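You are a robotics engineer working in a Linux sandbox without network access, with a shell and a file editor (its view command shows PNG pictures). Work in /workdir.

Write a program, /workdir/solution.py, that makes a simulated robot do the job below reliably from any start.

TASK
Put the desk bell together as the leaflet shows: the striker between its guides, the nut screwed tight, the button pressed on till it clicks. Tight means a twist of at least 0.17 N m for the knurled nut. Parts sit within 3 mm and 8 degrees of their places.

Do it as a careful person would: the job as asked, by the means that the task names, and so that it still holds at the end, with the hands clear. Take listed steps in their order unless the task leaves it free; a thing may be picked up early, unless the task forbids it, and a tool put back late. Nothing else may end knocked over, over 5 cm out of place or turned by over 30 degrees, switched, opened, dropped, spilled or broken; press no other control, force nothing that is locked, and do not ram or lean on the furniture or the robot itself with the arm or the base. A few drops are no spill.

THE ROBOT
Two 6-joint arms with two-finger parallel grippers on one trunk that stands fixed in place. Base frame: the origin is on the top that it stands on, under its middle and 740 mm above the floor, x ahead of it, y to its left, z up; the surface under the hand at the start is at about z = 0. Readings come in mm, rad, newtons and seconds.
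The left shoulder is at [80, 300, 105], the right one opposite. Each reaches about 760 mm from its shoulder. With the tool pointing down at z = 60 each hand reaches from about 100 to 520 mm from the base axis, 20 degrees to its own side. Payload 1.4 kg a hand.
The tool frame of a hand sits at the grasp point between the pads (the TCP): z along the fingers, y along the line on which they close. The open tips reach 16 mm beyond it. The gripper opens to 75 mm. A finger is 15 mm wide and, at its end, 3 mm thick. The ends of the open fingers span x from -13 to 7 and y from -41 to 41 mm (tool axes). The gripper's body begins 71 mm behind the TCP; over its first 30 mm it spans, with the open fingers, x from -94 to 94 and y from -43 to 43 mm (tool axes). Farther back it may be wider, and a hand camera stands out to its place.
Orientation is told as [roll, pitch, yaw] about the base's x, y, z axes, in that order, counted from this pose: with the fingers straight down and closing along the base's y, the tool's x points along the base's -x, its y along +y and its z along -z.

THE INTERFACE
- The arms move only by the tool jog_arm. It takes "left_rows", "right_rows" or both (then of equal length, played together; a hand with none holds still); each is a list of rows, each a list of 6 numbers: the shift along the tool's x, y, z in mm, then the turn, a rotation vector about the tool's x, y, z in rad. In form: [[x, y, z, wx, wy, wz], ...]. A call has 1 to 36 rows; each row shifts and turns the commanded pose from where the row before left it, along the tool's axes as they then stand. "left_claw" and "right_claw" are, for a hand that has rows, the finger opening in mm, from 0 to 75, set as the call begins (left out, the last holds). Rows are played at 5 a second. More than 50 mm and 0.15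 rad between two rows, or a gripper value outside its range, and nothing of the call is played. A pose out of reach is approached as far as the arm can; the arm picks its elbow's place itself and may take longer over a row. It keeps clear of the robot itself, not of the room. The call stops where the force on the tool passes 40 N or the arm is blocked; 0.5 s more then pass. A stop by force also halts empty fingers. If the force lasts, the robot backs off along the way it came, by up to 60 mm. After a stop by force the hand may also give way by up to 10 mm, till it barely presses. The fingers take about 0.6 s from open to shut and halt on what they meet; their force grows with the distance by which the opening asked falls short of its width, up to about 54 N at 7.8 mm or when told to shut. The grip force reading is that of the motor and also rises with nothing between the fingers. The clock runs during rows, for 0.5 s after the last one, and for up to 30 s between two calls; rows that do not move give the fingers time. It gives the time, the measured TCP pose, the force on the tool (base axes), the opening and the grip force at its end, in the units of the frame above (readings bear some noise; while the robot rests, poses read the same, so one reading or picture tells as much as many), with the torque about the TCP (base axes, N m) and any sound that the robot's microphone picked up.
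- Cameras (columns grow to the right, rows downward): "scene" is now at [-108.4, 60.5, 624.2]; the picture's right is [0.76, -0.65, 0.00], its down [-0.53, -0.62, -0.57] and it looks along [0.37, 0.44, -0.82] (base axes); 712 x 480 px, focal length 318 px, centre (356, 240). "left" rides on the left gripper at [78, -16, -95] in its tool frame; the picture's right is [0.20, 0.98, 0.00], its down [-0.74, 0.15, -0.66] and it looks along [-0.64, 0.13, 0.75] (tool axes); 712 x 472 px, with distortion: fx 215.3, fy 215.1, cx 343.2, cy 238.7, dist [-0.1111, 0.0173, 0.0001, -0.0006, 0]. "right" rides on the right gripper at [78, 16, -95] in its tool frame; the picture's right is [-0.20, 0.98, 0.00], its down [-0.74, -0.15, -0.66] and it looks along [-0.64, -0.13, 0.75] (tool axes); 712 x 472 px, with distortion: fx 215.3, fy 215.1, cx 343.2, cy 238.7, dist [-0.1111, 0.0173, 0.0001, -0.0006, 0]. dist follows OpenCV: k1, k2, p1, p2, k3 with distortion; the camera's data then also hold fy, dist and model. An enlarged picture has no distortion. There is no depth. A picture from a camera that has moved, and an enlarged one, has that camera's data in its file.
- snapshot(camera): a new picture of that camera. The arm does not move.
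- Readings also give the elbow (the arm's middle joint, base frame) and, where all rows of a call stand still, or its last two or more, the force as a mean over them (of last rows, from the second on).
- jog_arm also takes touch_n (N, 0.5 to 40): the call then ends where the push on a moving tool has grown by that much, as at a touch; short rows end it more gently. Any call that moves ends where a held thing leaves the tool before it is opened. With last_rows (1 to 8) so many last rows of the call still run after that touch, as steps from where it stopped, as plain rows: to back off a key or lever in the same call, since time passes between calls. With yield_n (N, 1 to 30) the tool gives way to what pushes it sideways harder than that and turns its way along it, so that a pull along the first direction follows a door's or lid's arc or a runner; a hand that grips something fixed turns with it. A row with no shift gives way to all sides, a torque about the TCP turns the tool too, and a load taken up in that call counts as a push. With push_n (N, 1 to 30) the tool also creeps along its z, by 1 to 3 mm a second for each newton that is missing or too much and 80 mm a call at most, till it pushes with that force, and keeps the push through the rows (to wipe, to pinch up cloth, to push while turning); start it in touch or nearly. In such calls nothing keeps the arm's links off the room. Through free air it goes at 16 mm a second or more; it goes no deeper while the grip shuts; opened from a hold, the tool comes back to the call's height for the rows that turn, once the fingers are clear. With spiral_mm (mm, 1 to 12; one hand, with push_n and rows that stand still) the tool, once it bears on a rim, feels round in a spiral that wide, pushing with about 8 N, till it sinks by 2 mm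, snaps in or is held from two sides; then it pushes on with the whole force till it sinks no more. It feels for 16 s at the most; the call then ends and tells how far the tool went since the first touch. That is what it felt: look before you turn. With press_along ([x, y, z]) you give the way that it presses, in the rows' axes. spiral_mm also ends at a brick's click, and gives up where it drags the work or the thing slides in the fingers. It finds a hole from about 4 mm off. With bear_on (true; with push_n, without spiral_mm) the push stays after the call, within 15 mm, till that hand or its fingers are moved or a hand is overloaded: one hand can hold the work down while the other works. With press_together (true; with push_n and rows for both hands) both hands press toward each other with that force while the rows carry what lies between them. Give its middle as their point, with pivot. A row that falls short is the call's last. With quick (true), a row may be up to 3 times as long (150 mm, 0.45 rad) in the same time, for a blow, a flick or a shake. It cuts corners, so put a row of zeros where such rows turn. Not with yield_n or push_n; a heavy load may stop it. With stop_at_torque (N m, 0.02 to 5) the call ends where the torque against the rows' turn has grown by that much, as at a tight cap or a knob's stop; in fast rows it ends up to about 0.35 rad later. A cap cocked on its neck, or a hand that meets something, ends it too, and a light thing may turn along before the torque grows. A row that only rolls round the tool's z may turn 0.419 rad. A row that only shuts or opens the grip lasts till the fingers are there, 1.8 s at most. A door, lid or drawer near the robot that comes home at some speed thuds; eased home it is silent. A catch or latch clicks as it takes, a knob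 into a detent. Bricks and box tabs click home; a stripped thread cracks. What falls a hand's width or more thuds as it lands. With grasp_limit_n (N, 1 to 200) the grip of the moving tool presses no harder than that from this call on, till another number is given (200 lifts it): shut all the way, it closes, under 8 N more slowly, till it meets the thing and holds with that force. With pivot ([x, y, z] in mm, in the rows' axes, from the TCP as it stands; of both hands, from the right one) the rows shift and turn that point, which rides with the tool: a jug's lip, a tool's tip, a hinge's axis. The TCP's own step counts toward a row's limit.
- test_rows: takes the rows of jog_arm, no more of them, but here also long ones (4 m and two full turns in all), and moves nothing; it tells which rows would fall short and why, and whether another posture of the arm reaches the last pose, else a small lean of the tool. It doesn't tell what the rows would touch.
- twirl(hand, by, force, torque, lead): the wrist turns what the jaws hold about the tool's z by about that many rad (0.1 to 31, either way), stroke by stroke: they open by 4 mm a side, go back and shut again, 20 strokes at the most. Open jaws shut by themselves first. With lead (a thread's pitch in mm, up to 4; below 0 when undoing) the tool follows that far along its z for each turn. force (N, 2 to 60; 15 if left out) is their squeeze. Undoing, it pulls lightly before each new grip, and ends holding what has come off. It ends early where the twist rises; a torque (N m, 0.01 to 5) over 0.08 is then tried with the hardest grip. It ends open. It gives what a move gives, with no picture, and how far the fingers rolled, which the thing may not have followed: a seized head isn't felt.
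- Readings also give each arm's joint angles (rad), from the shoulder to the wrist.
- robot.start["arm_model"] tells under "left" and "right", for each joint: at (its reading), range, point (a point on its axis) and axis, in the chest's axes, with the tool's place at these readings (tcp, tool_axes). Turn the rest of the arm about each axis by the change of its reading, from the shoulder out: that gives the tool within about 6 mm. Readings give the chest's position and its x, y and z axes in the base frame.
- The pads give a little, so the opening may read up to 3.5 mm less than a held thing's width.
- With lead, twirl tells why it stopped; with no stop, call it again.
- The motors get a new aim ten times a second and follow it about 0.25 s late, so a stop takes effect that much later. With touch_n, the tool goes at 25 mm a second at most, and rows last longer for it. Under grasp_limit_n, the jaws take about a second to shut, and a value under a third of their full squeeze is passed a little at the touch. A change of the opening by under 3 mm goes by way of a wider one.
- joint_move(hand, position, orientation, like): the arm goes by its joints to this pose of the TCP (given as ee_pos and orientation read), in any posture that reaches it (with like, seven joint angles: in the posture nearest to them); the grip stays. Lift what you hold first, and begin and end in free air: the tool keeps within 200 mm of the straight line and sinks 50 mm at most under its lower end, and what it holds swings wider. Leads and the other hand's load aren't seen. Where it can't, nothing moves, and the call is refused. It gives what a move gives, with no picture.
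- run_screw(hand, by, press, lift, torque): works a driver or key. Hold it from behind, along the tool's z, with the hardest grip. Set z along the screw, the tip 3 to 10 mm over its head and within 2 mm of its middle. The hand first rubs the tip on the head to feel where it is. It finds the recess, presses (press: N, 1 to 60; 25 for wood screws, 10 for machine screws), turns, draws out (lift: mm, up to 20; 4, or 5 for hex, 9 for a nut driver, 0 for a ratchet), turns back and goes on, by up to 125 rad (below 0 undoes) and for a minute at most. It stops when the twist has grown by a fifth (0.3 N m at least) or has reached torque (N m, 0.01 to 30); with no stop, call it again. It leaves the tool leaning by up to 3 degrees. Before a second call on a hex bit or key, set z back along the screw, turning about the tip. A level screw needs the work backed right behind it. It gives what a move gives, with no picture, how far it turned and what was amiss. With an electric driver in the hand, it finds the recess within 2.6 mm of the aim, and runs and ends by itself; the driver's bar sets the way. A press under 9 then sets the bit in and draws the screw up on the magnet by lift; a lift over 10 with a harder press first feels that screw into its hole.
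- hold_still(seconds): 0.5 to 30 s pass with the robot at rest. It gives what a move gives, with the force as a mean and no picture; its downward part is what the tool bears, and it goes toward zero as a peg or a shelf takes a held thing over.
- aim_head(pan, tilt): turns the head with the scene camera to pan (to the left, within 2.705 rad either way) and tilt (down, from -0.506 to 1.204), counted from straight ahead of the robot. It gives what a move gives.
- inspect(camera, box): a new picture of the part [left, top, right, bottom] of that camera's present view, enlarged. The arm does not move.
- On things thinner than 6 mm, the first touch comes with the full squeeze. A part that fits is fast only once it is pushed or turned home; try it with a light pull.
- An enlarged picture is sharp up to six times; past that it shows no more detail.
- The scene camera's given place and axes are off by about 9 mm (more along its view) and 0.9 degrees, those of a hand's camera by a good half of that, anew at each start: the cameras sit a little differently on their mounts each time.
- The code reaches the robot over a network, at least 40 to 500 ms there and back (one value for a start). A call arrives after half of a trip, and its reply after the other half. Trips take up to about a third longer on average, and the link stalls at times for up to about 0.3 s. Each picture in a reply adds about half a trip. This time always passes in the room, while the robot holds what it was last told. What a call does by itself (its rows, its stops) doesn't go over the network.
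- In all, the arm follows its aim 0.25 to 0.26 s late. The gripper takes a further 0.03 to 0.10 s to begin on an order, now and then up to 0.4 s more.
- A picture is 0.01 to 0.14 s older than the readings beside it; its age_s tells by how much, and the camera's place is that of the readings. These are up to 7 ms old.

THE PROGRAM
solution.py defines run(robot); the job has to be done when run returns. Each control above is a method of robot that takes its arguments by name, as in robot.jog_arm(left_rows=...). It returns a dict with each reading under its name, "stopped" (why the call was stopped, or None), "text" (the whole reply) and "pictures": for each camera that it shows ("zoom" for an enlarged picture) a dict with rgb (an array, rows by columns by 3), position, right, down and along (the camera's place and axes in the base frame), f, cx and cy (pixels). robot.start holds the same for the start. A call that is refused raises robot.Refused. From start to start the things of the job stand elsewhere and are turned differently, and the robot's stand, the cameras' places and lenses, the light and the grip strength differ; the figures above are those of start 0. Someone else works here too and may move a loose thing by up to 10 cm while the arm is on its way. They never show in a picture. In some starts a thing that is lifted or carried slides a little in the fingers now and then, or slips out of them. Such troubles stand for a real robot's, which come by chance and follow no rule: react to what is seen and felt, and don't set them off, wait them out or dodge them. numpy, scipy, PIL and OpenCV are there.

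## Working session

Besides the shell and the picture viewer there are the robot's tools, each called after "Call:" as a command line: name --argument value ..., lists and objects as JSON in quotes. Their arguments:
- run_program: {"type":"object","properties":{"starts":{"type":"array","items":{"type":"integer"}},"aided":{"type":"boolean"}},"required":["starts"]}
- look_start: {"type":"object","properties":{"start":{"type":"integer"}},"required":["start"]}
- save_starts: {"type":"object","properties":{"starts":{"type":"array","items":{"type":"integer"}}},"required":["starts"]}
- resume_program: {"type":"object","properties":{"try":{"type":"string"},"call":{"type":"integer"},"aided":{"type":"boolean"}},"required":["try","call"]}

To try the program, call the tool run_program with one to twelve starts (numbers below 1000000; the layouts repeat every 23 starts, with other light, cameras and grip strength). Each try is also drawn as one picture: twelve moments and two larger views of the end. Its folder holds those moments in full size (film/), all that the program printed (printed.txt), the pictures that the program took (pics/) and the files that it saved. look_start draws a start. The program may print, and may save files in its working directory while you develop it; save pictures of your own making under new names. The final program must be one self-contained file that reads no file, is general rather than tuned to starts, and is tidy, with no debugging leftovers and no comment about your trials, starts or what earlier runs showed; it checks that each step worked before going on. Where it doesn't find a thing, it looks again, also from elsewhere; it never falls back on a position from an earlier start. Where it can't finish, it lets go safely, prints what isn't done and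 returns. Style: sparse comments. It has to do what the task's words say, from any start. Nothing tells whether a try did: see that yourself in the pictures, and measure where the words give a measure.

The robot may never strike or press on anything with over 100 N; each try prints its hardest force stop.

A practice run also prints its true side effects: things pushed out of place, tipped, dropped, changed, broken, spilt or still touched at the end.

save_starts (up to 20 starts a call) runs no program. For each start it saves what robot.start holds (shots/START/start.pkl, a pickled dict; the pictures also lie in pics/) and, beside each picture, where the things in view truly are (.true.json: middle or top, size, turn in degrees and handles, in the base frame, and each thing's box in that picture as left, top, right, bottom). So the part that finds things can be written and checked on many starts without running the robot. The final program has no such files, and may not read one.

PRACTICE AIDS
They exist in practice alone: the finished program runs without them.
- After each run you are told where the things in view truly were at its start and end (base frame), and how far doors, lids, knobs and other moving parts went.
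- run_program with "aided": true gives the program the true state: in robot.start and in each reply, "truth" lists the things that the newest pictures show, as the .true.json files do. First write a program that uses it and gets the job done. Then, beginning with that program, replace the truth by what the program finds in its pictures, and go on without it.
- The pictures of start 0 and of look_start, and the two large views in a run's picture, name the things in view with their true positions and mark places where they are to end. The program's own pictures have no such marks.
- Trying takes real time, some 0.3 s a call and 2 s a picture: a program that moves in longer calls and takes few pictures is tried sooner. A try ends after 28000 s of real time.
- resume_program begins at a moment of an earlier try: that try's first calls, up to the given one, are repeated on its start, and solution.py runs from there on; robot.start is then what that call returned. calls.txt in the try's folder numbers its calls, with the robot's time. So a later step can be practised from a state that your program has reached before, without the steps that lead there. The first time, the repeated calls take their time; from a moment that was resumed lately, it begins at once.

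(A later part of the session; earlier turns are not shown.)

```bash
cd /workdir && cat src/d_body.py src/e_plan.py
```

```text
class Body:
    """Where the hand and its camera truly are: a Kalman filter, fed with sightings of the thing at hand.

    State: each joint's offset, sag under weight, play and passing error; the camera's turn about the fingertips;
    the place of the thing."""

    SLOP = np.array([1.0, 1.2, 1.2, 2.0, 2.0, 2.0]) / 1000

    def __init__(self, chain, mount):
        self.chain, self.seat, self.thing, self.last, self.sightings = chain, mount, None, chain.q0, 0
        self.x = np.r_[np.zeros(6), np.array([0, 0.7, 2, 7, 8, 0]) / 1000, 0.42, 0.03, 0.1, 0.08, 0.08, 0.03, np.zeros(12)]
        self.P = np.diag(np.r_[np.array([10, 20, 25, 35, 35, 35, 0, 1, 1, 3, 3, 0]) / 1000, 0.12, np.full(5, 0.05),
                               self.SLOP, np.full(3, 0.005), np.ones(3)] ** 2)

    @property
    def play(self):
        return self.x[12:18]

    @property
    def mount(self):
        R = rot(self.x[24:27])
        return pose(R, TIP - R @ TIP) @ self.seat

    def offset(self, q):
        return self.x[:6] + self.x[6:12] * self.chain.weight(q) + self.x[18:24]

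    def links(self, q, aim):
        return q + self.offset(q) - self.play * np.clip(aim - q, -0.05, 0.05)

    def moved(self, q):
        keep = np.ones(30)
        keep[18:24] = np.exp(-abs(q - self.last) / 0.15 - abs(q - self.last).max() / 0.4)
        self.x, self.P, self.last = self.x * keep, self.P * np.outer(keep, keep), q
        self.P[18:24, 18:24] += np.diag((1 - keep[18:24] ** 2) * self.SLOP ** 2)

    def expect(self, thing, p, across, height):
        self.thing, self.x[27:] = thing, p
        self.P[27:], self.P[:, 27:] = 0, 0
        self.P[27:, 27:] = np.diag([across, across, height]) ** 2

    def touched(self, by):
        self.P[27:29, 27:29] += np.eye(2) * by ** 2

    def learn(self, q, aim, point, lift, depth, axis=None):
        """Takes in a point (camera frame) seen lift mm above the thing's foot, and perhaps the upright's direction.
        Returns False, and changes nothing, where that is too unlike what is known."""
        x0, loads = self.x.copy(), np.r_[np.ones(6), self.chain.weight(q), -np.clip(aim - q, -0.05, 0.05), np.ones(6)]
        n = 3 if axis is None else 5
        for _ in range(3):
            T, axes, points = self.chain.frames(self.links(q, aim))
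            C = T @ self.mount
            W, a = apply(C, point), C[:3, :3] @ (UP if axis is None else axis)
            axes = np.r_[axes, T[:3, :3].T]
            J = np.r_[np.cross(axes, W - np.r_[points, [apply(T, TIP)] * 3]).T, np.cross(axes, a).T[:2]]
            H = np.c_[np.tile(J[:, :6], 4) * loads, J[:, 6:], -np.eye(5, 3)][:n]
            sight = np.r_[W - C[:3, 3], 0, 0] * depth
            R = (np.diag([0.12, 0.12, 0.12, 0.005, 0.005]) ** 2 + np.outer(sight, sight))[:n, :n]
            r = np.r_[self.x[27:] + UP * lift - W, -a[:2]][:n] + H @ (self.x - x0)
            S = np.linalg.inv(H @ self.P @ H.T + R)
            K = self.P @ H.T @ S
            self.x = x0 + K @ r
        self.surprise = r @ S @ r
        if self.surprise > 30:
            self.x = x0
            return False
        self.P = self.P - K @ H @ self.P
        self.P, self.sightings = (self.P + self.P.T) / 2, self.sightings + 1
        return True


class Arm:
    """Moves the left arm by true joint angles, leading each joint by its friction."""

    STIFF = np.array([65, 65, 70, 10, 10, 10]) * 1000

    def __init__(self, robot):
        self.robot, self.chain = robot, Chain(robot.start)
        self.lens = robot.start['pictures']['left']
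        self.body = Body(self.chain, inv(read_pose(robot.start)) @ camera_pose(self.lens))
        self.q, self.clicked = self.chain.q0, False
        self.take(robot.start)
        self.aim, self.adrift = self.q.copy(), False
        self.extra, self.stick = np.zeros((2, 3, 6))

    def take(self, reply):
        self.reply, self.width = reply, reply['left_grip_width']
        self.q = np.array(reply['left_joint angles'])[[0, 1, 3, 4, 5, 6]]
        self.body.moved(self.q)
        return self.listen(reply)

    def listen(self, reply):
        self.clicked |= bool(re.search('snap|click', reply.get('heard') or ''))
        return reply

    @property
    def links(self):
        return self.body.links(self.q, self.aim)

    @property
    def tool(self):
        return self.chain.fk(self.links)

    @property
    def camera(self):
        return self.tool @ self.body.mount

    def slack(self, links):
        if links is None:
            return -1.0
        q = links - self.body.x[:6]
        return min((q - self.chain.lo).min(), (self.chain.hi - q).min()) - 0.045

    def friction(self, q, way):
        load = abs(self.chain.weight(q))
        band = (np.array([9, 10, 8, 18.5, 19, 16]) + np.array([0, 2, 2, 9, 7, 0]) * load) / 1000
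        return np.array([2, -3, -3, 0, 1, 1]) / 1000 + way * band + self.extra[way.astype(int), range(6)]

    def aims(self, path):
        """The motors' aims for a path of true angles; a joint that has nowhere to go is left slack."""
        held, way, out = self.links, np.zeros(6), []
        for links in path:
            d = links - held
            go = (abs(d) > 0.002) | (d * way > 0)
            way, held = np.sign(d) * go, np.where(go, links, held)
            out.append(held - self.body.offset(held) + (1 + self.body.play) * self.friction(held, way))
        return out, way

    def rows(self, aims):
        rows, last, T = [], self.aim, self.chain.fk(self.aim)
        for aim in aims:
            D = inv(T) @ self.chain.fk(aim)
            n = int(max(np.linalg.norm(D[:3, 3]) / 46, np.linalg.norm(rotvec(D[:3, :3])) / 0.14)) + 1
            for q in np.linspace(last, aim, n + 1)[1:]:
                D, T = inv(T), self.chain.fk(q)
                D = D @ T
                rows.append((q, np.r_[D[:3, 3], rotvec(D[:3, :3])].tolist()))
            last = aim
        return rows

    def play(self, aims, **options):
        rows = self.rows(aims)
        for i in range(0, len(rows), 36):
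            reply = self.take(self.robot.jog_arm(left_rows=[row for _, row in rows[i:i + 36]], **options))
            self.aim = rows[i:i + 36][-1][0]
            if reply['stopped'] or 'out of reach' in reply['text']:
                self.aim = self.q
                self.rest()
                return False
        return True

    def rest(self):
        """Commands the pose that the arm has. Rows are relative, and the robot shifts the command where they fall short."""
        q, T = self.q, self.chain.fk(self.q)
        try:
            self.take(self.robot.joint_move(hand='left', position=T[:3, 3].tolist(), like=np.insert(q, 2, 0).tolist(),
                                            orientation=Rot.from_matrix(T[:3, :3] @ DOWN).as_euler('xyz').tolist()))
            self.aim, self.adrift = q, False
        except self.robot.Refused:
            self.adrift = True

    def allows(self, path):
        """Whether the robot would take the hand along a path near its own body."""
        lead_in = [drawn_in(q) for q in np.linspace(self.links, path[0], 5)]
        poses = [self.chain.fk(q) for q in [self.aim, *lead_in, *self.aims(path)[0]]]
        rows = [np.r_[D[:3, 3], rotvec(D[:3, :3])].tolist() for D in (inv(A) @ B for A, B in zip(poses, poses[1:]))]
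        try:
            short = self.listen(self.robot.test_rows(left_rows=rows)).get('left hand would fall short', '')
        except self.robot.Refused:
            return False
        return all(int(row) <= len(lead_in) for row in re.findall(r'\d+', short.split('(')[0]))

    def follow(self, path, free=True, **options):
        aims, way = self.aims(path)
        before = self.q
        done = self.play(aims, **options)
        if done and free:
            miss = self.aim - self.q - self.friction(self.q, way)
            told = ((self.q - before) * way > 0.012) & (abs(miss) < 0.015)
            self.extra[way.astype(int), range(6)] += 0.25 * miss * told
            self.rest()
        return done

    def bearing(self, path, point, forces):
        """The aims for a path, from its first pose on, along which the tool presses down at a point."""
        aims = []
        for a, b, force in zip(path, path[1:], np.broadcast_to(forces, len(path) - 1)):
            lead = self.friction(b, np.sign(b - a) * (abs(b - a) > 0.0007))
            aims.append(b - self.body.offset(b) + lead - force * self.chain.jacobian(b, point)[2] / self.STIFF)
        return aims

    def relax(self):
        if self.play([self.aim + (self.q - self.aim) * s for s in (0.4, 0.8, 1)]):
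            self.rest()

    def steps(self, A, B, speed):
        far = max(np.linalg.norm(B[:3, 3] - A[:3, 3]), 330 * np.linalg.norm(rotvec(A[:3, :3].T @ B[:3, :3])))
        n = max(3, int(np.ceil(5 * far / speed)))
        return 0.5 - 0.5 * np.cos(PI * np.arange(1, n + 1) / n)

    def straight(self, T, speed=50, start=None):
        A = self.tool if start is None else start
        turn = rotvec(A[:3, :3].T @ T[:3, :3])
        return [self.chain.solve(pose(A[:3, :3] @ rot(turn * s), A[:3, 3] + (T[:3, 3] - A[:3, 3]) * s))
                for s in self.steps(A, T, speed)]

    def swing(self, a, b, speed=150):
        return [a + (b - a) * s for s in self.steps(self.chain.fk(a), self.chain.fk(b), speed)]

    def line(self, T, speed=50, **options):
        return self.follow(self.straight(T, speed), **options)

    def grip(self, opening, rows=3, **options):
        self.play([self.aim] * rows, left_claw=float(np.clip(opening, 0, 75)), **options)
        return self.width

    def sink(self, point, depth):
        """Lowers a point of the tool by the shoulder alone, which keeps the other joints from jerking."""
        links = self.links
        turn = -depth / self.chain.jacobian(links, apply(self.tool, point))[2, 1]
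        return self.follow([links + np.eye(6)[1] * turn * s for s in (0.3, 0.7, 1)], free=False)

    def aside(self, point, target):
        """How far a point of the tool would pass from the target if it sank to it."""
        X = apply(self.tool, point)
        way = self.chain.jacobian(self.links, (X + target) / 2)[:3, 1]
        return (target - X - way * (target - X)[2] / way[2])[:2]

    def nudge(self, step):
        """Tugs joints a little way against their friction, then leaves all of them slack."""
        before, way = self.q, np.sign(step).astype(int)
        tug = before + step + self.friction(before, way) + self.stick[way, range(6)]
        self.play([tug] * 3 + [before + step + self.friction(before, 0 * way)])
        short = np.clip(before + step - self.q, -0.005, 0.005)
        self.stick[way, range(6)] = np.clip(self.stick[way, range(6)] + 0.5 * short * abs(way), -0.015, 0.015)

    def centre(self, point, target, within, R=None):
        """Brings a point of the tool over the target with the wrist; given R, it turns the tool to that heading too."""
        start = self.q
        for _ in range(10):
            miss = np.r_[self.aside(point, target), 0 if R is None else rotvec(R @ self.tool[:3, :3].T)[2]]
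            if np.linalg.norm(miss[:2]) < within and abs(miss[2]) < 0.02:
                return True
            J = self.chain.jacobian(self.links, apply(self.tool, point))
            J[:2] -= np.outer(J[:2, 1] / J[2, 1], J[2])
            step, n = np.zeros(6), 2 + (abs(miss[2]) >= 0.02)
            step[3:3 + n] = np.clip(np.linalg.lstsq(J[[0, 1, 5][:n], 3:3 + n], miss[:n], rcond=None)[0], -0.06, 0.06)
            if self.slack(self.links + step) < -0.03 or (abs(self.q - start)[:5] > [0.03, 0.03, 0.03, 0.07, 0.07]).any():
                break
            self.nudge(step * (abs(step) > within / 400))
        self.rest()
        return False

    def picture(self, points, camera='left', lens=None):
        """An enlarged picture that holds these points (camera frame)."""
        lens = lens or self.lens
        size, pixels = np.array(lens['rgb'].shape[1::-1]), through(lens, points)
        lo, hi = np.clip(pixels.min(0), 0, size), np.clip(pixels.max(0), 0, size)
        half = size / 2 * np.clip(((hi - lo) / size).max(), 1 / 6, 1)
        mid = np.clip((lo + hi) / 2, half, size - half)
        box = [int(round(x)) for x in np.r_[mid - half, mid + half]]
        return View(self.listen(self.robot.inspect(camera=camera, box=box))['pictures']['zoom'])


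def drawn_in(links):
    return np.r_[links[0], -0.3, 1.75, 1.4, PI / 2, links[5]]


def through(lens, points):
    """Pixels of points (camera frame) in a camera's whole picture."""
    x = points[:, :2] / np.maximum(points[:, 2:], 0.3 * np.linalg.norm(points, axis=1, keepdims=True))
    rr, (k1, k2) = np.minimum((x * x).sum(1, keepdims=True), 3), lens.get('dist', (0, 0))[:2]
    return [lens['cx'], lens['cy']] + lens['f'] * x * (1 + k1 * rr + k2 * rr * rr)


PAD = np.array([(6.4, 15.8), (-5.5, 15.6), (-29.4, -15), (6.7, -15)])
HULL = np.array([(x, y, z) for x in (-94, -60, -25, 10) for y in (-45, 0, 45) for z in (-71, -101, -140)]
                + [(x, y, z) for x in (45, 72, 98) for y in (-38, 6) for z in (-74, -120)], float)
FINGER_BALLS = ((0, 0, 6, 12), (2, 10, -37, 13), (-34, 4, -24, 15), (-2, 17, -66, 16), (-59, -6, -72, 42))
CAMERA_BALLS = ((81, -21, -72, 10), (87, -17, -104, 19))
MAST = np.array([(0, 0, 0), (-165.0, 0, 600)])
TILTS = (0, 0.12, 0.25, 0.38, 0.5, 0.62, 0.72, -0.15, -0.3, -0.42, -0.55, -0.7)


def in_hand(tilt, tips):
    """The pose, in the tool's frame, of an upright thing with the lowest fingertip that high on it.
    Its x points to the camera's side, to which the hand leans by tilt."""
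    up, out = np.array([-np.sin(tilt), 0, -np.cos(tilt)]), np.array([np.cos(tilt), 0, -np.sin(tilt)])
    h, o = PAD @ up[::2], PAD @ out[::2]
    h, low = h - h.min() - 3, h.min()
    cuts = [o[i] + (o[i - 1] - o[i]) * h[i] / (h[i] - h[i - 1]) for i in range(4) if h[i] * h[i - 1] < 0]
    return pose(np.c_[out, np.cross(up, out), up], out * np.mean(cuts) + up * (low - tips))


class Grip:
    """A way to hold a part: its pose in the tool's frame, its width there, and whether it can go on the bell so."""

    def __init__(self, part, tilt, turn=0.0, handle=None, roll=0.0):
        x, y, self.width, tips = handle or (0, 0, 2 * part.radius, part.tips)
        self.part, self.tilt, self.opening, self.thin = part, tilt, min(75, self.width + 16), tips == 0
        tips = max(tips, abs(roll) * self.opening / 2 - part.rest)
        self.point = np.array([x, y, tips + 3])
        self.pose = in_hand(tilt, tips) @ turned(upright(yaw=turn) @ upright([-x, -y, 0]), [roll, 0, 0], UP * (tips + 3))
        self.level = Grip(part, tilt, turn, handle) if roll else self
        self.cost = 3 * abs(tilt) + 0.5 * abs(np.sin(turn)) + 0.3 * bool(handle) + 15 * abs(roll)
        self.fits = not handle or -18 * np.cos(turn) - 36 * max(tilt, 0) > 13.2

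    def restated(self):
        """The same hold, told for the upright part."""
        grip = copy.copy(self)
        if self.part is not self.part.whole:
            grip.part, grip.pose, grip.point = self.part.whole, self.pose @ self.part.pose, apply(inv(self.part.pose), self.point)
            grip.level = grip
        return grip

    def pads(self):
        return np.array([(x, s * self.width / 2, z) for x, z in PAD for s in (-1, 1)])

    def height(self, T, level=0.0):
        """How far the tool can sink from T before the fingers meet the table or the part meets that level."""
        rim = outline(self.part.solids, apply(inv(self.pose), [0, 1e3, 0]))[0]
        return min(apply(T, self.pads())[:, 2].min(), apply(T @ self.pose, rim)[:, 2].min() - level)


def grips(part):
    """All ways to hold a part, the best first."""
    ways = list(itertools.product(TILTS, (0, -0.2, 0.2) if part in (STRIKER, SPACER, NUT, BUTTON) else (0,)))
    if part is STRIKER:
        found = [Grip(part, t, a) for t in TILTS for a in (0, -0.2, 0.2, -0.4, 0.4) if t < 0.4 or abs(a) < 0.3]
        found += [Grip(part, t, PI) for t in TILTS if t > -0.2]
        found += [Grip(part, t, PI + a, (HAMMER[0], 0, 11, 7.2), roll) for t, roll in ways for a in np.arange(-10, 10) * 0.31]
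    else:
        found = [Grip(part, t, a, roll=roll) for t, roll in ways for a in ((0,) if part.round else (0, PI))]
        found += [Grip(part, t, a, handle) for t in TILTS for a in (-PI / 2, PI / 2) for handle in part.handles]
    return sorted(found, key=lambda grip: grip.cost)


def to_segment(P, a, b):
    s = np.clip((P - a) @ (b - a) / ((b - a) @ (b - a)), 0, 1)
    return np.linalg.norm(P - a - np.outer(s, b - a), axis=1)


def backed(T, W, rise):
    """A tool pose drawn back from a thing at W: along the fingers from the table, straight up from a peg or the bell."""
    return shifted(T, rise * (T[:3, 2] / T[2, 2] if W[2, 3] < 4 else UP))


class Room:
    """What stands where, and the ways for the hand between it."""

    def __init__(self, arm):
        self.arm, self.chain = arm, arm.chain
        self.places, self.built, self.strays, self.leaflet, self.tried = {}, {}, set(), None, []

    def to_leaflet(self, P):
        if self.leaflet is None:
            return np.full(len(P), 1e3)
        x, y, z = apply(inv(self.leaflet), P).T
        return np.max([abs(x) - 210, z * 0.5 - y * 0.866 - 84, y - 97, z - 265], 0)

    def clearance(self, links, opening):
        """About how far, in mm, the hand is from where the robot would hold it off its own body."""
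        T, _, joints = self.chain.frames(links - self.arm.body.x[:6])
        balls = np.r_[[(x, s * (opening / 2 + y), z, r) for s in (-1, 1) for x, y, z, r in FINGER_BALLS], CAMERA_BALLS]
        P, base = apply(T, balls[:, :3]), np.r_[self.chain.base, 44]
        gaps = [to_segment(P, base - [0, 71, 0], base + [0, 71, 0]) - 39, np.linalg.norm(P - joints[1], axis=1) - 44,
                to_segment(P, joints[1], joints[2]) - 27, to_segment(P, *MAST) - 65]
        return (gaps - balls[:, 3]).min()

    def gap(self, links, opening, skip=(), load=()):
        """The least room, in mm, round the hand and what it carries."""
        T, _, joints = self.chain.frames(links)
        tips = [(x, s * (opening / 2 + y), z) for s in (-1, 1) for x, y, z in
                ((6, 2, 16), (-6, 2, 16), (7, 6, -5), (-22, 6, -5), (7, 14, -30), (-20, 14, -30), (-42, 8, -30), (7, 18, -52), (-58, 10, -52))]
        hull = apply(T, HULL)
        P = np.r_[hull, apply(T, [*tips, *load])]
        base = np.r_[self.chain.base, 0]
        gaps = [hull[:, 2] - 8, self.to_leaflet(P) - 15, self.to_leaflet(joints[2:]) - 60,
                to_segment(np.r_[P, joints[3:]], *MAST) - 55,
                to_segment(P, base, base + 100 * UP) - 34, to_segment(P, joints[1], joints[2]) - 22,
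                (abs(P - base) - [36, 100, 6]).max(1)]
        bell = [(42, 6), (39, 13), (24, 19), (8, POST_TOP)] + [(part.reach, part.height + z) for part, z in self.built.items()]
        margin = 1 if any(part.whole in self.strays for part in skip) else 5
        for part, W in self.places.items():
            if part not in skip:
                d = np.linalg.norm(P[:, :2] - W[:2, 3], axis=1)
                for radius, top in bell if part is FOOT else [(part.reach, part.height)]:
                    gaps.append(np.maximum(d - radius, P[:, 2] - W[2, 3] - top) - margin)
        return min(g.min() for g in gaps)

    def stances(self, W, grip, rise, turning, side=0.0):
        """Tool poses for a grip on a thing at W from which it can rise that far, as (cost, pose, clearance), the best first."""
        found, back = [], inv(grip.pose)
        for a in np.arange(-16, 16) * PI / 16 if turning else [0]:
            T = W @ upright(yaw=a) @ back
            links = self.chain.rough(T)
            if self.arm.slack(links) > 0:
                high = self.chain.rough(backed(T, W, rise))
                slack = min(self.arm.slack(links), self.arm.slack(high))
                clearance = slack > 0 and min(self.clearance(q, grip.opening) for q in (links, high))
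                if slack > 0 and clearance > -3:
                    cost = 0.4 * abs(abs(links[5]) - side) + 8 * max(0.12 - slack, 0) + 1.5 * max(0.75 - links[2], 0)
                    cost += 2 * sum(abs(T - B)[:3, :3].max() < 0.3 and abs(T - B).max() < 25 for B in self.tried)
                    found.append((cost + 0.25 * max(16 - clearance, 0), T, clearance))
        return sorted(found, key=lambda c: c[0])

    def stance(self, W, grip, rise, turning, side=0.0, skip=()):
        best = None
        for cost, T, clearance in self.stances(W, grip, rise, turning, side):
            if best and cost > best[0]:
                break
            path = [self.chain.rough(backed(T, W, z * rise)) for z in (1, 0.5, 0, 0.5, 1)]
            gap = min(self.gap(q, grip.opening, skip) for q in path[:3:2])
            cost += 0.05 * max(20 - gap, 0)
            if gap > 0 and (not best or cost < best[0]) and (clearance > 12 or self.arm.allows(path)):
                best = cost, T
        return best

    def free(self, links, skip=(), load=()):
        return self.gap(links, self.arm.width, skip, load) > 12 and self.clearance(links, self.arm.width) > 15

    def raised(self, T, rise, out=0):
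        """True joint angles for the pose lifted, leaning outward as far as the arm needs."""
        away, tip = self.chain.outward(T[:3, 3]), apply(T, TIP)
        shift = rise * UP + away * out * (self.chain.polar(tip)[0] < 220)
        for lean in np.arange(0, 1.0, 0.08):
            links = self.chain.rough(shifted(turned(T, np.cross(away, UP) * lean, tip), shift))
            if self.arm.slack(links) > -0.02:
                return links

    def way(self, B, load):
        """A path from here to the tool pose B: up, across and down."""
        def room(path):
            return np.min([(self.gap(q, arm.width, load=load), self.clearance(q, arm.width)) for q in path], 0)

        arm, best = self.arm, (14, None)
        A, a, b = arm.tool, arm.links, self.chain.solve(B)
        low = [apply(T, [TIP, *load])[:, 2].min() for T in (A, B)]
        wanted = np.minimum(room([a, b]) - 1, [6, 14])
        for height, out, inward in itertools.product((80, 110, 150, 200), (0, 40, 80), (0, 1)):
            high = [self.raised(T, max(height - z, 0), out) if z < height - 3 or out else q for T, z, q in zip((A, B), low, (a, b))]
            if any(q is None for q in high):
                continue
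            if inward:
                high = [high[0], drawn_in(high[0]), drawn_in(high[1]), high[1]]
            across = np.concatenate([np.linspace(p, q, 2 + int(abs(q - p).max() / 0.07)) for p, q in zip(high, high[1:])])
            dip = min(apply(self.chain.fk(q), [TIP, *load])[:, 2].min() for q in across)
            legs = [p + (q - p) * s for p, q in ((a, high[0]), (b, high[-1])) for s in (0.33, 0.67)]
            short = max(*(wanted - room(across)), *(wanted - room(legs) - [6, 0]), 72 - dip)
            if short < best[0]:
                best = short, [a, *high, b]
            if short <= 0:
                break
        if not best[1]:
            raise Again('no clear way for the arm')
        return [q for p, r in zip(best[1], best[1][1:]) if abs(r - p).max() > 0.003 for q in arm.swing(p, r)] or [b]
```

```bash
cd /workdir && cat src/f_eye.py src/g_scout.py src/z_dev.py src/t14.py src/t15.py src/t9.py
```

```text
def corners(part, margin):
    ring = np.array([(np.cos(a), np.sin(a), 0) for a in np.arange(8) * PI / 4]) * (part.reach + margin)
    return np.r_[ring, ring * (0.5 if part is FOOT else 1) + UP * (part.height + margin / 2)]


def by_hammer(view, T):
    """The striker's pose, given its ring's, turned to where the picture shows its hammer."""
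    yaws = np.arange(48) * PI / 24
    hammer = outline(STRIKER.solids[1:], inv(T)[:3, 3])
    scores = view.score(*hammer, np.array([T @ upright(rot(a * UP) @ HAMMER - HAMMER) for a in yaws]), 2)
    return T @ upright(yaw=yaws[scores.argmax()])


class Eye:
    """Close looks with the hand's camera: at a part where it stands, at the bell, at what the hand holds."""

    def __init__(self, robot):
        self.robot, self.arm = robot, Arm(robot)
        self.body, self.chain, self.room = self.arm.body, self.arm.chain, Room(self.arm)
        self.places, self.built, self.strays = self.room.places, self.room.built, self.room.strays
        self.unsure, self.traces, self.bias, self.taken = set(), {}, np.zeros(3), {}
        self.gauged, self.done, self.blanks, self.axis = False, [], [], UP
        self.grip, self.looks, self.clear = None, 0, 0.0
        self.yaws, self.votes = np.arange(360) * PI / 180, np.zeros(360)

    @property
    def held(self):
        return self.grip and self.grip.part

    @property
    def hold(self):
        return self.grip.pose

    def load(self):
        """Points round what the hand holds, in the tool's frame."""
        return apply(self.hold, np.r_[corners(self.held, 0), [np.zeros(3)]]) if self.held else np.zeros((0, 3))

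    def spread(self, opening):
        if not self.held and abs(opening - self.arm.width) > 1.5:
            self.arm.grip(opening, 2)

    def travel(self, T):
        if self.arm.adrift:
            self.arm.rest()
        if not self.arm.follow(self.room.way(T, self.load())) and np.linalg.norm((self.arm.tool - T)[:3, 3]) > 8:
            raise Again('the arm was stopped on its way')

    def in_the_way(self):
        tool = inv(self.body.mount)
        return [(fingers(self.arm.width), tool)] + ([(self.held.solids, tool @ self.hold)] if self.held else [])

    def stack(self, without=None):
        """The bell so far; its loose parts lie off its axis and give no edges."""
        solids = list(FOOT.solids)
        for part, height in self.built.items():
            if part is not without:
                solids += [tube(NUT.radius, 9.6, 5.13, height)] if part is NUT and NUT in self.done else [Screen(s, height) for s in part.solids]
        return solids

    def on_bell(self, height, yaw=0.0):
        return self.places[FOOT] @ upright(UP * height, yaw)

    def gauge_fingers(self):
        T = inv(self.body.mount)
        view = self.arm.picture(apply(T, [(x, y, z) for x, z in ((0, 28), (15, -40), (-35, -15)) for y in (-60, 60)]))
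        solids = fingers(self.arm.width, -0.15)
        T, share = view.find(solids, at_depths(T, TIP, np.arange(0.9, 1.1, 0.015)), 12, lean=0.006, spin=0.006, reaches=(10, 6, 4, 3, 2, 2))
        self.note('fingers', view, [(solids, T)], share, (inv(T) @ inv(self.body.seat))[:3, 3])
        if share > 0.45:
            self.body.seat = inv(T)
        return share > 0.45

    def frame(self, part, doubt):
        points = corners(part, doubt + 4)
        if part is FOOT and PLUNGER in self.built:
            points = np.r_[points, corners(BUTTON, doubt + 4) + UP * BUTTON.seat]
        points = apply(inv(self.arm.camera) @ self.places[part], points)
        if self.held:
            points = np.r_[points, apply(inv(self.body.mount) @ self.hold, corners(self.held, 4))]
        return self.arm.picture(points)

    def sight(self, part, doubt=3.0, view=None):
        """Looks for a part within doubt mm of where it should be, and corrects its place and the arm's model."""
        view, arm, body = view or self.frame(part, doubt), self.arm, self.body
        W, hiding, first = self.places[part], self.in_the_way(), not body.sightings
        T = inv(arm.camera) @ W
        spread = 0.01 + 0.6 * doubt / np.linalg.norm(T[:3, 3]) + 0.08 * first
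        scales = 1 + 0.022 * np.arange(-round(spread / 0.022), round(spread / 0.022) + 1)
        turns = [0] if part.round or doubt < 5 else np.arange(-2, 3) * 2.4 / part.reach
        guesses = [G for a in turns for G in at_depths(T @ upright(yaw=a), part.middle, scales)]
        solids = self.stack() if part is FOOT else part.showing
        stray = part.whole in self.strays
        lean = 0.1 if first else 0.02 if part in (FOOT, PLUNGER) or stray else 0.004
        T, share = view.find(solids, guesses, doubt, hiding, lean=lean, spin=1e-3 if part.round else 0.1,
                             reaches=(12, 8, 5, 3, 2, 2) if first else (6, 4, 3, 2, 2))
        point = POST_TOP * UP if part is FOOT else part.middle * UP
        seen = apply(T, point)
        ok = share > 0.4
        if ok:
            facts = arm.q, arm.aim, seen, point[2], 0.003 if part is FOOT else 0.008 if part is part.whole else 0.02, T[:3, 2] if part is FOOT else None
            ok = body.thing is part and body.learn(*facts)
            if not ok:
                p = apply(arm.camera, seen) - point
                raised = stray and p[2] > 4
                body.expect(part, np.r_[p[:2], p[2] if raised else 0 if stray or part is FOOT else W[2, 3]], 50, 2 if raised else 0.2)
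                ok = body.learn(*facts)
        if ok:
            self.places[part] = upright(body.x[27:], yaw_of(W if part.round else arm.camera @ T))
            if part in self.unsure:
                self.correct(part, (self.places[part] - W)[:3, 3] * [1, 1, 0])
            if part is FOOT and not self.built:
                self.vote(view, T, np.linalg.norm((self.places[part] - W)[:2, 3]) > 8)
        else:
            body.thing = None
        self.note(part.name, view, [(solids + ([GUIDES] if part is FOOT else []), T @ upright(yaw=yaw_of(self.places[part]) - yaw_of(arm.camera @ T)), hiding)], share, ok,
                  self.places[part][:3, 3], np.degrees(yaw_of(self.places[part])), 'moved', (self.places[part] - W)[:3, 3], 'sur', getattr(body, 'surprise', 0),
                  'scale', np.linalg.norm(apply(inv(arm.camera), self.places[part][:3, 3] + point)) / np.linalg.norm(seen))
        return ok

    def correct(self, part, shift):
        """What was seen only from afar is off in the same way as this part was."""
        self.unsure.remove(part)
        self.bias += shift
        for other in self.unsure & set(self.places):
            self.places[other] = shifted(self.places[other], shift)
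        if self.room.leaflet is not None:
            self.room.leaflet = shifted(self.room.leaflet, shift)

    def vote(self, view, T, anew):
        """Adds this picture's evidence for the guides' direction."""
        T = T @ upright(yaw=-yaw_of(self.arm.camera @ T))
        votes = view.score(GUIDES.P, GUIDES.D, np.array([T @ upright(yaw=a) for a in self.yaws]), 1)
        self.votes = self.votes * (not anew) + votes - np.median(votes)
        k = self.votes.argmax()
        a, b, c = self.votes[[k - 1, k, (k + 1) % 360]]
        self.places[FOOT] = upright(self.places[FOOT][:3, 3], self.yaws[k] + 0.5 * (a - c) / (a - 2 * b + c) * PI / 180)

    def vantage(self, p, part, height, yaw, lean):
        """A tool pose with the fingertips that high from which the camera sees a part at p well, or None."""
        height += max(self.held.tips, 0) + 10 if self.held else 0
        R = (upright(yaw=self.chain.polar(p)[1] + PI + yaw) @ inv(in_hand(lean, 0)))[:3, :3]
        T = pose(R, np.r_[p[:2], height] - R @ TIP - 0.3 * (height - 50) * unit(R[:, 0] * [1, 1, 0]))
        for out in (0, 25, 50):
            links = self.room.raised(T, 0, out)
            if links is not None and self.room.free(links, [part], self.load()):
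                return self.chain.fk(links)

    def between_pads(self, hold):
        """The nearest pose that the shut pads leave to a part."""
        point, axis = apply(hold, self.grip.point), hold[:3, 2]
        return shifted(turned(hold, np.cross(axis, unit(axis * [1, 0, 1])), point), [0, -point[1], 0])

    def fit_in_hand(self, view, wide):
        """The held part's pose in a picture and the share of its outline seen; a wide fit allows for its having slid and swung."""
        part, tool, point = self.held, inv(self.body.mount), self.grip.point
        hiding, holds = self.in_the_way()[:1], [self.hold, self.between_pads(self.hold)]
        if FOOT in self.places:
            hiding.append((self.stack(), inv(self.arm.camera) @ self.places[FOOT]))
        guesses = [G for H in holds for G in at_depths(tool @ H, point, (0.98, 1, 1.02))]
        if wide:
            guesses += [tool @ shifted(turned(holds[1], [0, a, 0], apply(holds[1], point)), [x, 0, z])
                        for a in np.arange(-4, 5) * 0.13 for x in (-5, 0, 5) for z in (-10, -5, 0, 5, 10)]
        freedom = dict(hiding=hiding, lean=0.02 + 0.06 * wide, spin=1e-3 if part.round else 0.05)
        fits = [view.refine(part.solids, T, **freedom) for T in view.seek(part.solids, guesses, 2.5 + wide, hiding, 3 + 5 * wide)]
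        fits += [view.refine(part.solids, tool @ H, reaches=(3, 2, 2), **freedom) for H in holds]
        fits = [fit for fit in fits if abs(apply(self.body.mount @ fit[0], point)[1]) < 1.3] or [(tool @ self.hold, 0.0)]
        if not part.round:
            for T in (max(fits, key=lambda fit: fit[1])[0], tool @ self.hold):
                fits.append(view.refine(part.solids, view.swivel(part.solids, T, point), **freedom))
        was = apply(tool @ self.hold, point)
        return max(fits, key=lambda fit: fit[1] - 0.008 * min(np.linalg.norm(apply(fit[0], point) - was), 10))

    def look_in_hand(self, view=None, wide=False):
        """Corrects the held part's pose in the hand, looking closer and wider where it seems to have slid."""
        part, tool, point, own = self.held, inv(self.body.mount), self.grip.point, view is None
        view = view or self.arm.picture(apply(tool @ self.hold, corners(part, 18 if wide else 6.5)))
        T, share = self.fit_in_hand(view, wide)
        D = inv(tool @ self.hold) @ T
        was, now = apply(tool @ self.hold, point), apply(T, point)
        scale = np.linalg.norm(was) / np.linalg.norm(now)
        self.note('held ' + part.name + ' wide' * wide, view, [(part.solids, T, self.in_the_way()[:1])], share, 'd', apply(D, point) - point, np.degrees(rotvec(D[:3, :3])), 'y', apply(self.body.mount @ T, point)[1], 'scale', scale)
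        slid = np.linalg.norm(now * scale - was) > 0.8 or np.linalg.norm(rotvec(D[:3, :3])) > 0.035
        if not wide and (share < max(0.45, 0.78 * self.clear) or slid and not own):
            return self.look_in_hand(wide=own)
        if share < 0.35:
            return False
        self.looks, self.clear = 1 if slid else min(self.looks + 1, 3), max(self.clear, share)
        self.grip.pose = self.body.mount @ at_depths(T, point, [scale ** (self.looks / (self.looks + 1)) if not wide else 1])[0]
        return True

    def look_on_bell(self, part, view, heights):
        """How high a part sits on the post and how it is turned against the guides; None where it isn't seen there."""
        F = inv(self.arm.camera) @ self.places[FOOT]
        hiding = self.in_the_way() + [(self.stack(part), F)]
        guesses, stray = [F @ upright(UP * z) for z in heights], part in self.strays
        if stray and part is STRIKER:
            guesses = [by_hammer(view, view.find(part.solids[:1], guesses, 1.5, hiding)[0])]
        T, share = view.find(part.solids, guesses, 1.5, hiding, lean=0.02 + 0.05 * stray, spin=1e-3 if part.round else 0.05)
        eye, mark = inv(F)[:3, 3], part.middle * UP if part is not STRIKER else 4 * UP
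        ray = apply(inv(F) @ T, mark) - eye
        nearest = eye - ray * (eye[:2] @ ray[:2]) / (ray[:2] @ ray[:2])
        self.note('on bell ' + part.name, view, [(part.solids, T, hiding)], share, nearest - mark, (inv(F) @ T)[:3, 3], np.degrees(rotvec((inv(F) @ T)[:3, :3])))
        if share > 0.35 + 0.2 * stray and np.linalg.norm(nearest[:2]) < 2 and np.linalg.norm((inv(F) @ T)[:2, 3]) < 4:
            return nearest[2] - mark[2], yaw_of(inv(F) @ T)


def grounded(C, T, point, height):
    """The upright pose of a thing seen at T from the camera at C, put where its point is that high."""
    eye, W = C[:3, 3], upright(yaw=yaw_of(C @ T))
    ray = apply(C @ T, point) - eye
    return shifted(W, eye + ray * (height - eye[2]) / ray[2] - apply(W, point))


class Scout(Eye):
    """Finds things on the table: with the head's camera first, then with the hand's."""

    def station(self, azimuth, radius, yaw=0.0):
        """A tool pose high over the table, leaning outward."""
        out = np.array([np.cos(azimuth), np.sin(azimuth), 0])
        return pose(rot(0.3 * np.cross(out, UP)) @ rot(UP * (azimuth + yaw)) @ DOWN, np.r_[self.chain.base, 200] + radius * out)

    def head_picture(self):
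        self.arm.take(self.robot.aim_head(pan=0.55, tilt=0.95))
        return self.robot.snapshot(camera='scene')['pictures']['scene']

    def find_leaflet(self, picture):
        view, C = View(picture), camera_pose(picture)
        spots = np.array([(x, y, 0.0) for x in range(0, 900, 18) for y in range(-550, 900, 18) if 280 < np.hypot(x, y) < 950])
        poses, found = np.tile(np.eye(4), (len(spots), 1, 1)), []
        poses[:, :3, 3] = spots
        for turn in np.arange(-3.1, 0, 0.05):
            poses[:, :3, :3] = Rot.from_rotvec(np.outer(np.arctan2(spots[:, 1], spots[:, 0]) + turn, UP)).as_matrix()
            seen = inv(C) @ poses
            scores = view.score(LEAFLET[0].P, LEAFLET[0].D, seen, 3)
            found += [(scores[i], seen[i]) for i in np.argsort(-scores)[:2]]
        T, share = view.find(LEAFLET, [T for _, T in sorted(found, key=lambda c: -c[0])[:16]], 0, lean=0.015, spin=0.05)
        self.note('leaflet', view, [(LEAFLET, T)], share, grounded(C, T, LEAFLET_EDGE, 0)[:2, 3])
        if share > 0.45:
            self.room.leaflet = shifted(grounded(C, T, LEAFLET_EDGE, 0), self.bias)

    def hidden(self, eye, p):
        return self.room.to_leaflet(np.linspace(eye, p, 60)).min() < 0

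    def tiles(self, camera, lens, C, step, zoom, far):
        """Enlarged pictures of the table within the arm's reach, each with the points of a grid that it is taken for."""
        grid = np.array([(x, y, 0.0) for x in range(-130, 650, step) for y in range(-420, 460, step) if np.hypot(x, y) < 660])
        grid[:, :2] += self.chain.base
        X, size = apply(inv(C), grid), np.array(lens['rgb'].shape[1::-1])
        u, distance = through(lens, X), np.linalg.norm(X, axis=1)
        half = step / 2 + max(15, min(part.radius for part in self.missing()),
                              *(part.reach for part in self.missing() if part.whole in self.strays))
        box = np.array([(x, y, z) for x in (-half, half) for y in (-half, half) for z in (0, 55)])
        keep = (distance < far) & (X[:, 2] > 0.5 * distance) & ((u > 0) & (u < size)).all(1)
        keep &= [not all(self.hidden(C[:3, 3], p + corner) for corner in box[::2]) for p in grid]
        grid, tile = grid[keep], (u[keep] * zoom / size).astype(int) @ [1, 100]
        for points in (grid[tile == k] for k in np.unique(tile)):
            yield self.arm.picture(apply(inv(C), (points[:, None] + box).reshape(-1, 3)), camera, lens), points

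    def spot(self, part, view, C, points, span, least=0.55):
        """Places near these points where the picture shows the part's outline and colour, as (share, part, pose)."""
        solids = self.stack() if part is FOOT else [SOCKET] + part.showing if part is PLUNGER else part.solids
        back, level = inv(C), part.rest + part.middle[2]
        stray, lying = part.whole in self.strays, not part.round and part is not STRIKER
        yaws = np.arange(0, 2 * PI, 5 / part.reach) if lying else [0]
        guesses = [back @ upright(p + UP * part.rest, yaw) for p in points for yaw in yaws]
        for T in view.seek(solids[:1] if part is STRIKER else solids, guesses, span, best=5, k=2, least=0.08):
            T = back @ grounded(C, T, part.middle, level)
            if part is STRIKER:
                T = by_hammer(view, T)
            elif lying:
                T = view.seek(solids, [T @ upright(yaw=a * yaws[1] / 3) for a in range(-3, 4)], 4, best=1, k=2)[0]
            T, share = view.refine(solids, T, lean=0.02, spin=1e-3 if part.round else 0.1, reaches=(4, 3, 2, 2))
            W, u = grounded(C, T, part.middle, level), view.draw(solids, T)[1]
            whole = len(u) > 0.9 * len(outline(solids, inv(T)[:3, 3])[0])
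            size = np.linalg.norm((W - C)[:3, 3]) / np.linalg.norm(T[:3, 3])
            if stray and share > least and whole: self.note('match', view, [(solids, T)], NAME[id(part)], share, W[:3, 3], whole, size, np.array(view.colours(u)))
            if share > least and whole and abs(size - 0.98) < 0.08 + 0.04 * stray and not self.hidden(C[:3, 3], W[:3, 3]):
                share -= 0 if has_colour(part, *view.colours(u)) else 0.13 if stray else 1
                if share > least and sum(np.linalg.norm(W[:2, 3] - p[:2]) < 12 for p in self.blanks) < 2:
                    yield share, part, W

    def scan(self, camera, lens, C, step, zoom, far, bias):
        """Enters the missing parts that this camera sees."""
        found = []
        for view, points in self.tiles(camera, lens, C, step, zoom, far) if self.missing() else ():
            found += [match for part in self.missing() for match in self.spot(part, view, C, points, 0.7 * step)]
        for share, part, W in sorted(found, key=lambda c: -c[0]):
            W = shifted(W, bias)
            if not self.found(part.whole) and all(np.linalg.norm((W - V)[:2, 3]) > self.berth(part, other) for other, V in self.places.items()):
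                self.places[part] = W
                self.unsure.add(part)
                self.note('found', None, None, camera, NAME[id(part)], share, W[:3, 3], np.degrees(yaw_of(W)))

    def berth(self, part, other):
        """How near to another thing's axis a part can be."""
        if part.whole not in self.strays:
            return other.radius + part.radius
        return 3 + (other.radius if other is not FOOT else GONG.radius if GONG in self.built else 9)

    def found(self, part):
        return next((form for form in self.places if form.whole is part), None)

    def missing(self):
        """The parts without a place, in each way that they may stand or lie."""
        forms = []
        for part in [FOOT] + ORDER:
            if not self.found(part) and part not in self.built and not (self.held and self.held.whole is part):
                forms += [part] * (PEGS.get(part) not in self.places) + FALLS.get(part, []) * (part in self.strays)
        return forms

    def search_with_head(self):
        if self.room.leaflet is None:
            self.find_leaflet(self.head_picture())
        for azimuth, radius in ((-self.arm.links[0], 230), (1.75, 230), (1.75, 340)):
            self.travel(self.station(azimuth, radius))
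        picture = self.head_picture()
        self.find_leaflet(picture)
        self.scan('scene', picture, camera_pose(picture), 70, 7, 1200, self.bias)

    def search_with_hand(self, wanted):
        for azimuth, yaw in ((-0.2, 1.57), (0.6, 1.57), (-1.2, 1.57), (1.2, -1.57), (0.0, -1.57), (-0.7, 0.0), (0.4, 0.0)):
            if all(map(self.found, wanted)):
                break
            T = self.station(azimuth, 200, yaw)
            self.spread(5)
            if self.room.free(self.chain.solve(T), load=self.load()):
                self.travel(T)
                self.scan('left', self.arm.lens, self.arm.camera, 40, 4, 420, np.zeros(3))

    def search_round(self, part, p):
        for yaw, lean in ((0, 0.1), (1.3, 0.1), (-1.3, 0.1), (0, -0.3), (0, 0.5)):
            self.spread(5)
            T = self.vantage(p, part, 125, yaw, lean)
            if T is not None:
                self.travel(T)
                self.scan('left', self.arm.lens, self.arm.camera, 40, 4, 330, np.zeros(3))
            if self.found(part):
                break

    def locate(self, part):
        """The part as it stands or lies. It is looked for where it last was, then everywhere, then as a fallen one."""
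        if not self.found(part) and part in self.traces:
            self.search_round(part, self.traces[part])
        if not self.found(part):
            self.search_with_head()
            self.search_with_hand([part])
        if not self.found(part) and part in FALLS and part not in self.strays:
            self.strays.add(part)
            return self.locate(part)
        if not self.found(part):
            raise Failed(f'the {part.name} is not to be found')
        return self.found(part)


import pickle, time, base64, zlib, traceback
np.set_printoptions(precision=2, suppress=True, linewidth=200)
COUNT, LOG = [0], []
_print = print
def print(*a):
    with open('log.txt', 'a') as f: _print(*a, file=f)
    if str(a[0]).startswith(('DONE', 'FAILED', 'Error')): _print(*a)
class Counting:
    def __init__(self, robot, calls=0):
        self._r, self.calls, self.zooms, self.start, self.Refused = robot, calls, 0, robot.start, robot.Refused
    def __getattr__(self, name):
        f = getattr(self._r, name)
        def g(*a, **k):
            r = f(*a, **k)
            self.calls += 1
            if r.get('heard') or r.get('stopped'): print('%6.1f' % r.get('time', 0), 'SOUND/STOP', name, r.get('heard'), r.get('stopped'))
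            if name in ('jog_arm', 'joint_move'):
                odd = [l for l in r['text'].split('\n') if l.strip() and not re.match(r'(time|left_|right_|chest|head pan|heard|left joints allow)', l)]
                if odd: print('%6.1f' % r.get('time', 0), 'TEXT', name, odd)
            if name == 'inspect':
                r['pictures']['zoom']['n'] = self.zooms
                self.zooms += 1
            return r
        return g
_init = View.__init__
def _vinit(self, pic):
    _init(self, pic); self.n = pic.get('n')
View.__init__ = _vinit
def _note(self, tag, view, items, *facts):
    if view is not None:
        COUNT[0] += 1
        im = (255 * np.clip(view.rgb / 255. * 1.3, 0, 1) ** 0.7).astype(np.uint8)
        for it in items:
            P, u, n = view.draw(it[0], it[1], it[2] if len(it) > 2 else ())
            for x in u: im[int(round(x[1])), int(round(x[0]))] = (0, 255, 0)
        cv2.imwrite('o%03d_%s.jpg' % (COUNT[0], tag.replace(' ', '_')), im[..., ::-1], [cv2.IMWRITE_JPEG_QUALITY, 88])
        LOG.append(dict(id=COUNT[0], tag=tag, n=view.n, T=items[0][1] if items else None, camera=self.arm.camera, mount=self.body.mount, width=self.arm.width, hold=self.grip and self.hold,
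                        held=self.held and NAME[id(self.held)], places={NAME[id(p)]: W for p, W in self.places.items()}, built=[p.name for p in self.built], q=self.arm.q, aim=self.arm.aim))
        pickle.dump(LOG, open('fits.pkl', 'wb'))
        tag = '[%d] %s' % (COUNT[0], tag)
    print('%6.1f' % self.arm.reply['time'], tag, *[('%.3f' % f if isinstance(f, float) else str(f).replace('\n', '')) for f in facts])
Job.note = _note
BY = {p.name: p for p in [FOOT] + ORDER + list(PEGS.values())}
BY.update({p.name + str(i): f for p in FALLS for i, f in enumerate(FALLS[p])})
BY['nutover'] = UPTURNED_NUT
NAME = {id(p): k for k, p in BY.items()}
class _P(pickle.Pickler):
    def persistent_id(self, o):
        if isinstance(o, Part): return NAME[id(o)]
        if isinstance(o, Counting): return 'ROBOT'
        if isinstance(o, np.ndarray) and o.ndim == 3 and o.dtype == np.uint8: return str(o.shape)
class _U(pickle.Unpickler):
    def persistent_load(self, k):
        return self.robot if k == 'ROBOT' else BY[k] if k in BY else np.zeros(eval(k), np.uint8)
    def find_class(self, m, n):
        return globals()[n] if n in ('Job', 'Arm', 'Body', 'Chain', 'Room', 'Grip', 'Again') else super().find_class(m, n)
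def _mark(job, name):
    import io, sys, types
    mod = sys.modules.get(Job.__module__)
    if mod is None or getattr(mod, 'Job', None) is not Job:
        mod = types.ModuleType('sol'); sys.modules['sol'] = mod
        for c in (Job, Arm, Body, Chain, Room, Grip, Again): c.__module__ = 'sol'; setattr(mod, c.__name__, c)
    f = io.BytesIO(); _P(f).dump((job.robot.calls, job))
    open('cp_%s.txt' % name, 'w').write(base64.b64encode(zlib.compress(f.getvalue())).decode())
    print('checkpoint', name, 'after call', job.robot.calls)
Job.mark = _mark
def restore(robot, text):
    import io
    u = _U(io.BytesIO(zlib.decompress(base64.b64decode(text)))); u.robot = Counting(robot)
    u.robot.calls, job = u.load()
    if not hasattr(job, 'traces'):
        job.traces, job.strays = {}, set()
        job.room.built, job.room.strays, job.room.tried = job.built, job.strays, []
    job.__dict__.setdefault('blanks', []); job.__dict__.setdefault('axis', UP)
    return job
def drop(job, mode, rng):
    arm, part = job.arm, job.held
    if mode == 'post' or mode == 'on':
        stance = job.bell_stance(job.grip)
        turn = yaw_of(inv(job.places[FOOT]) @ stance[1] @ job.hold)
        job.travel(job.over(max(job.meeting(part) - part.entry, POST_TOP) + 11, turn))
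        job.look_at_work(8)
        if mode == 'on':
            job.thread(part, turn + (rng.uniform(-0.8, 0.8) if part is STRIKER else 0) * 0)
            if part is STRIKER: job.move(job.over(44, turn + rng.choice([-1, 1]) * rng.uniform(0.2, 0.6)))
        else:
            a = rng.uniform(0, 7)
            job.move(shifted(job.over(job.meeting(part) - part.entry + 6, turn), rng.uniform(2, 6) * np.array([np.cos(a), np.sin(a), 0])))
    else:
        p = [s for s in job.free_spots(part) if s[0] > 230 and s[1] > 100][rng.integers(0, 15)] if mode != 'board' else (job.taken.get(WASHER, None) if WASHER in job.taken else job.places[WASHER][:3, 3]) * 0.6 + 0.4 * (job.taken[PLUNGER] if PLUNGER in job.taken else job.places[PLUNGER][:3, 3])
        for _ in range(600):
            lean = {'air': rng.uniform(0.6, 1.2), 'flat': 0.1, 'board': rng.uniform(0, 1), 'head': rng.uniform(1.2, 1.7)}[mode]
            a = rng.uniform(0, 7)
            T = pose(rot(lean * np.array([np.cos(a), np.sin(a), 0])) @ rot(UP * rng.uniform(0, 7)), np.r_[p[:2], 80 if mode != 'head' else 100]) @ inv(job.hold)
            q = job.chain.rough(T)
            if arm.slack(q) > 0.12 and job.room.free(q, load=job.load()) and job.room.clearance(q, 30) > 50: break
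        job.travel(T)
    PLAN[part.name].pop(0)
    print('DROP', part.name, mode, (arm.tool @ job.hold)[:3, 3])
    arm.grip(job.grip.width + 25, 4)
    arm.grip(0, 8)
    r = job.robot.snapshot(camera='scene')
    for t in (r.get('truth') or {}).get('things', []) if isinstance(r.get('truth'), dict) else r.get('truth') or []:
        if part.name in t['name']: print('TRUTH', t['name'], t.get('centre'), t.get('size'), t.get('yaw'))
    raise Again('dropped')
def run(robot):
    job = restore(robot, CP) if 'CP' in globals() else Job(Counting(robot))
    plan = PLAN if 'PLAN' in globals() else None
    rng = np.random.default_rng(SEED if 'SEED' in globals() else int(abs(robot.start['left_ee_pos'][0]) * 10))
    _scan, _put, _attempt = Job.scan, Job.put_on, Job.attempt
    def scan(self, *a):
        t = time.time(); _scan(self, *a); print('scan took', round(time.time() - t, 1))
    def put_on(self, part):
        if self.held is part and plan.get(part.name) and (self.bell_stance(self.grip) or plan[part.name][0] not in ('post', 'on')):
            drop(self, plan[part.name][0], rng)
        _put(self, part)
    t0 = time.time()
    def attempt(self, step, *args):
        if time.time() - t0 > globals().get('LIMIT', 900) and step.__name__ == 'fit': raise Failed('out of real time')
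        return _attempt(self, step, *args)
    Job.attempt = attempt
    def persist(self, step, *args):
        if not any(self.attempt(step, *args) for _ in range(14)): raise Failed(self.why)
    Job.scan, Job.put_on, Job.persist = scan, put_on, persist
    if 'UPTO' in globals():
        _mark = Job.mark
        def mark(self, name):
            _mark(self, name)
            if name == 'before' + UPTO: raise Failed('as planned')
        Job.mark = mark
    try:
        job.work()
        print('DONE')
    except (Failed, robot.Refused) as why:
        print('FAILED', why)
    except Exception:
        print('Error', traceback.format_exc())
    job.leave()
def run(robot):
    job = restore(robot, CP); arm = job.arm
    arm.take(robot.hold_still(seconds=0.5)); arm.aim = arm.q; arm.rest()
    job.places.pop(NUT); job.unsure.discard(NUT); job.built[NUT] = 44.5; job.body.thing = None
    _stroke = Job.stroke; n = [0]
    def stroke(self, *a):
        n[0] += 1
        if n[0] > 3: raise Failed('enough')
        return _stroke(self, *a)
    Job.stroke = stroke
    try:
        job.persist(job.screw); print('DONE')
    except (Failed, robot.Refused) as why: print('FAILED', why)
    except Exception: print('Error', traceback.format_exc())
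    job.leave()
def run(robot):
    job = restore(robot, CP) if 'CP' in globals() else Job(Counting(robot))
    try:
        job.work()
        print('DONE')
    except (Failed, robot.Refused) as why:
        print('FAILED', why)
    except Exception:
        print('Error', traceback.format_exc())
    job.leave()
```

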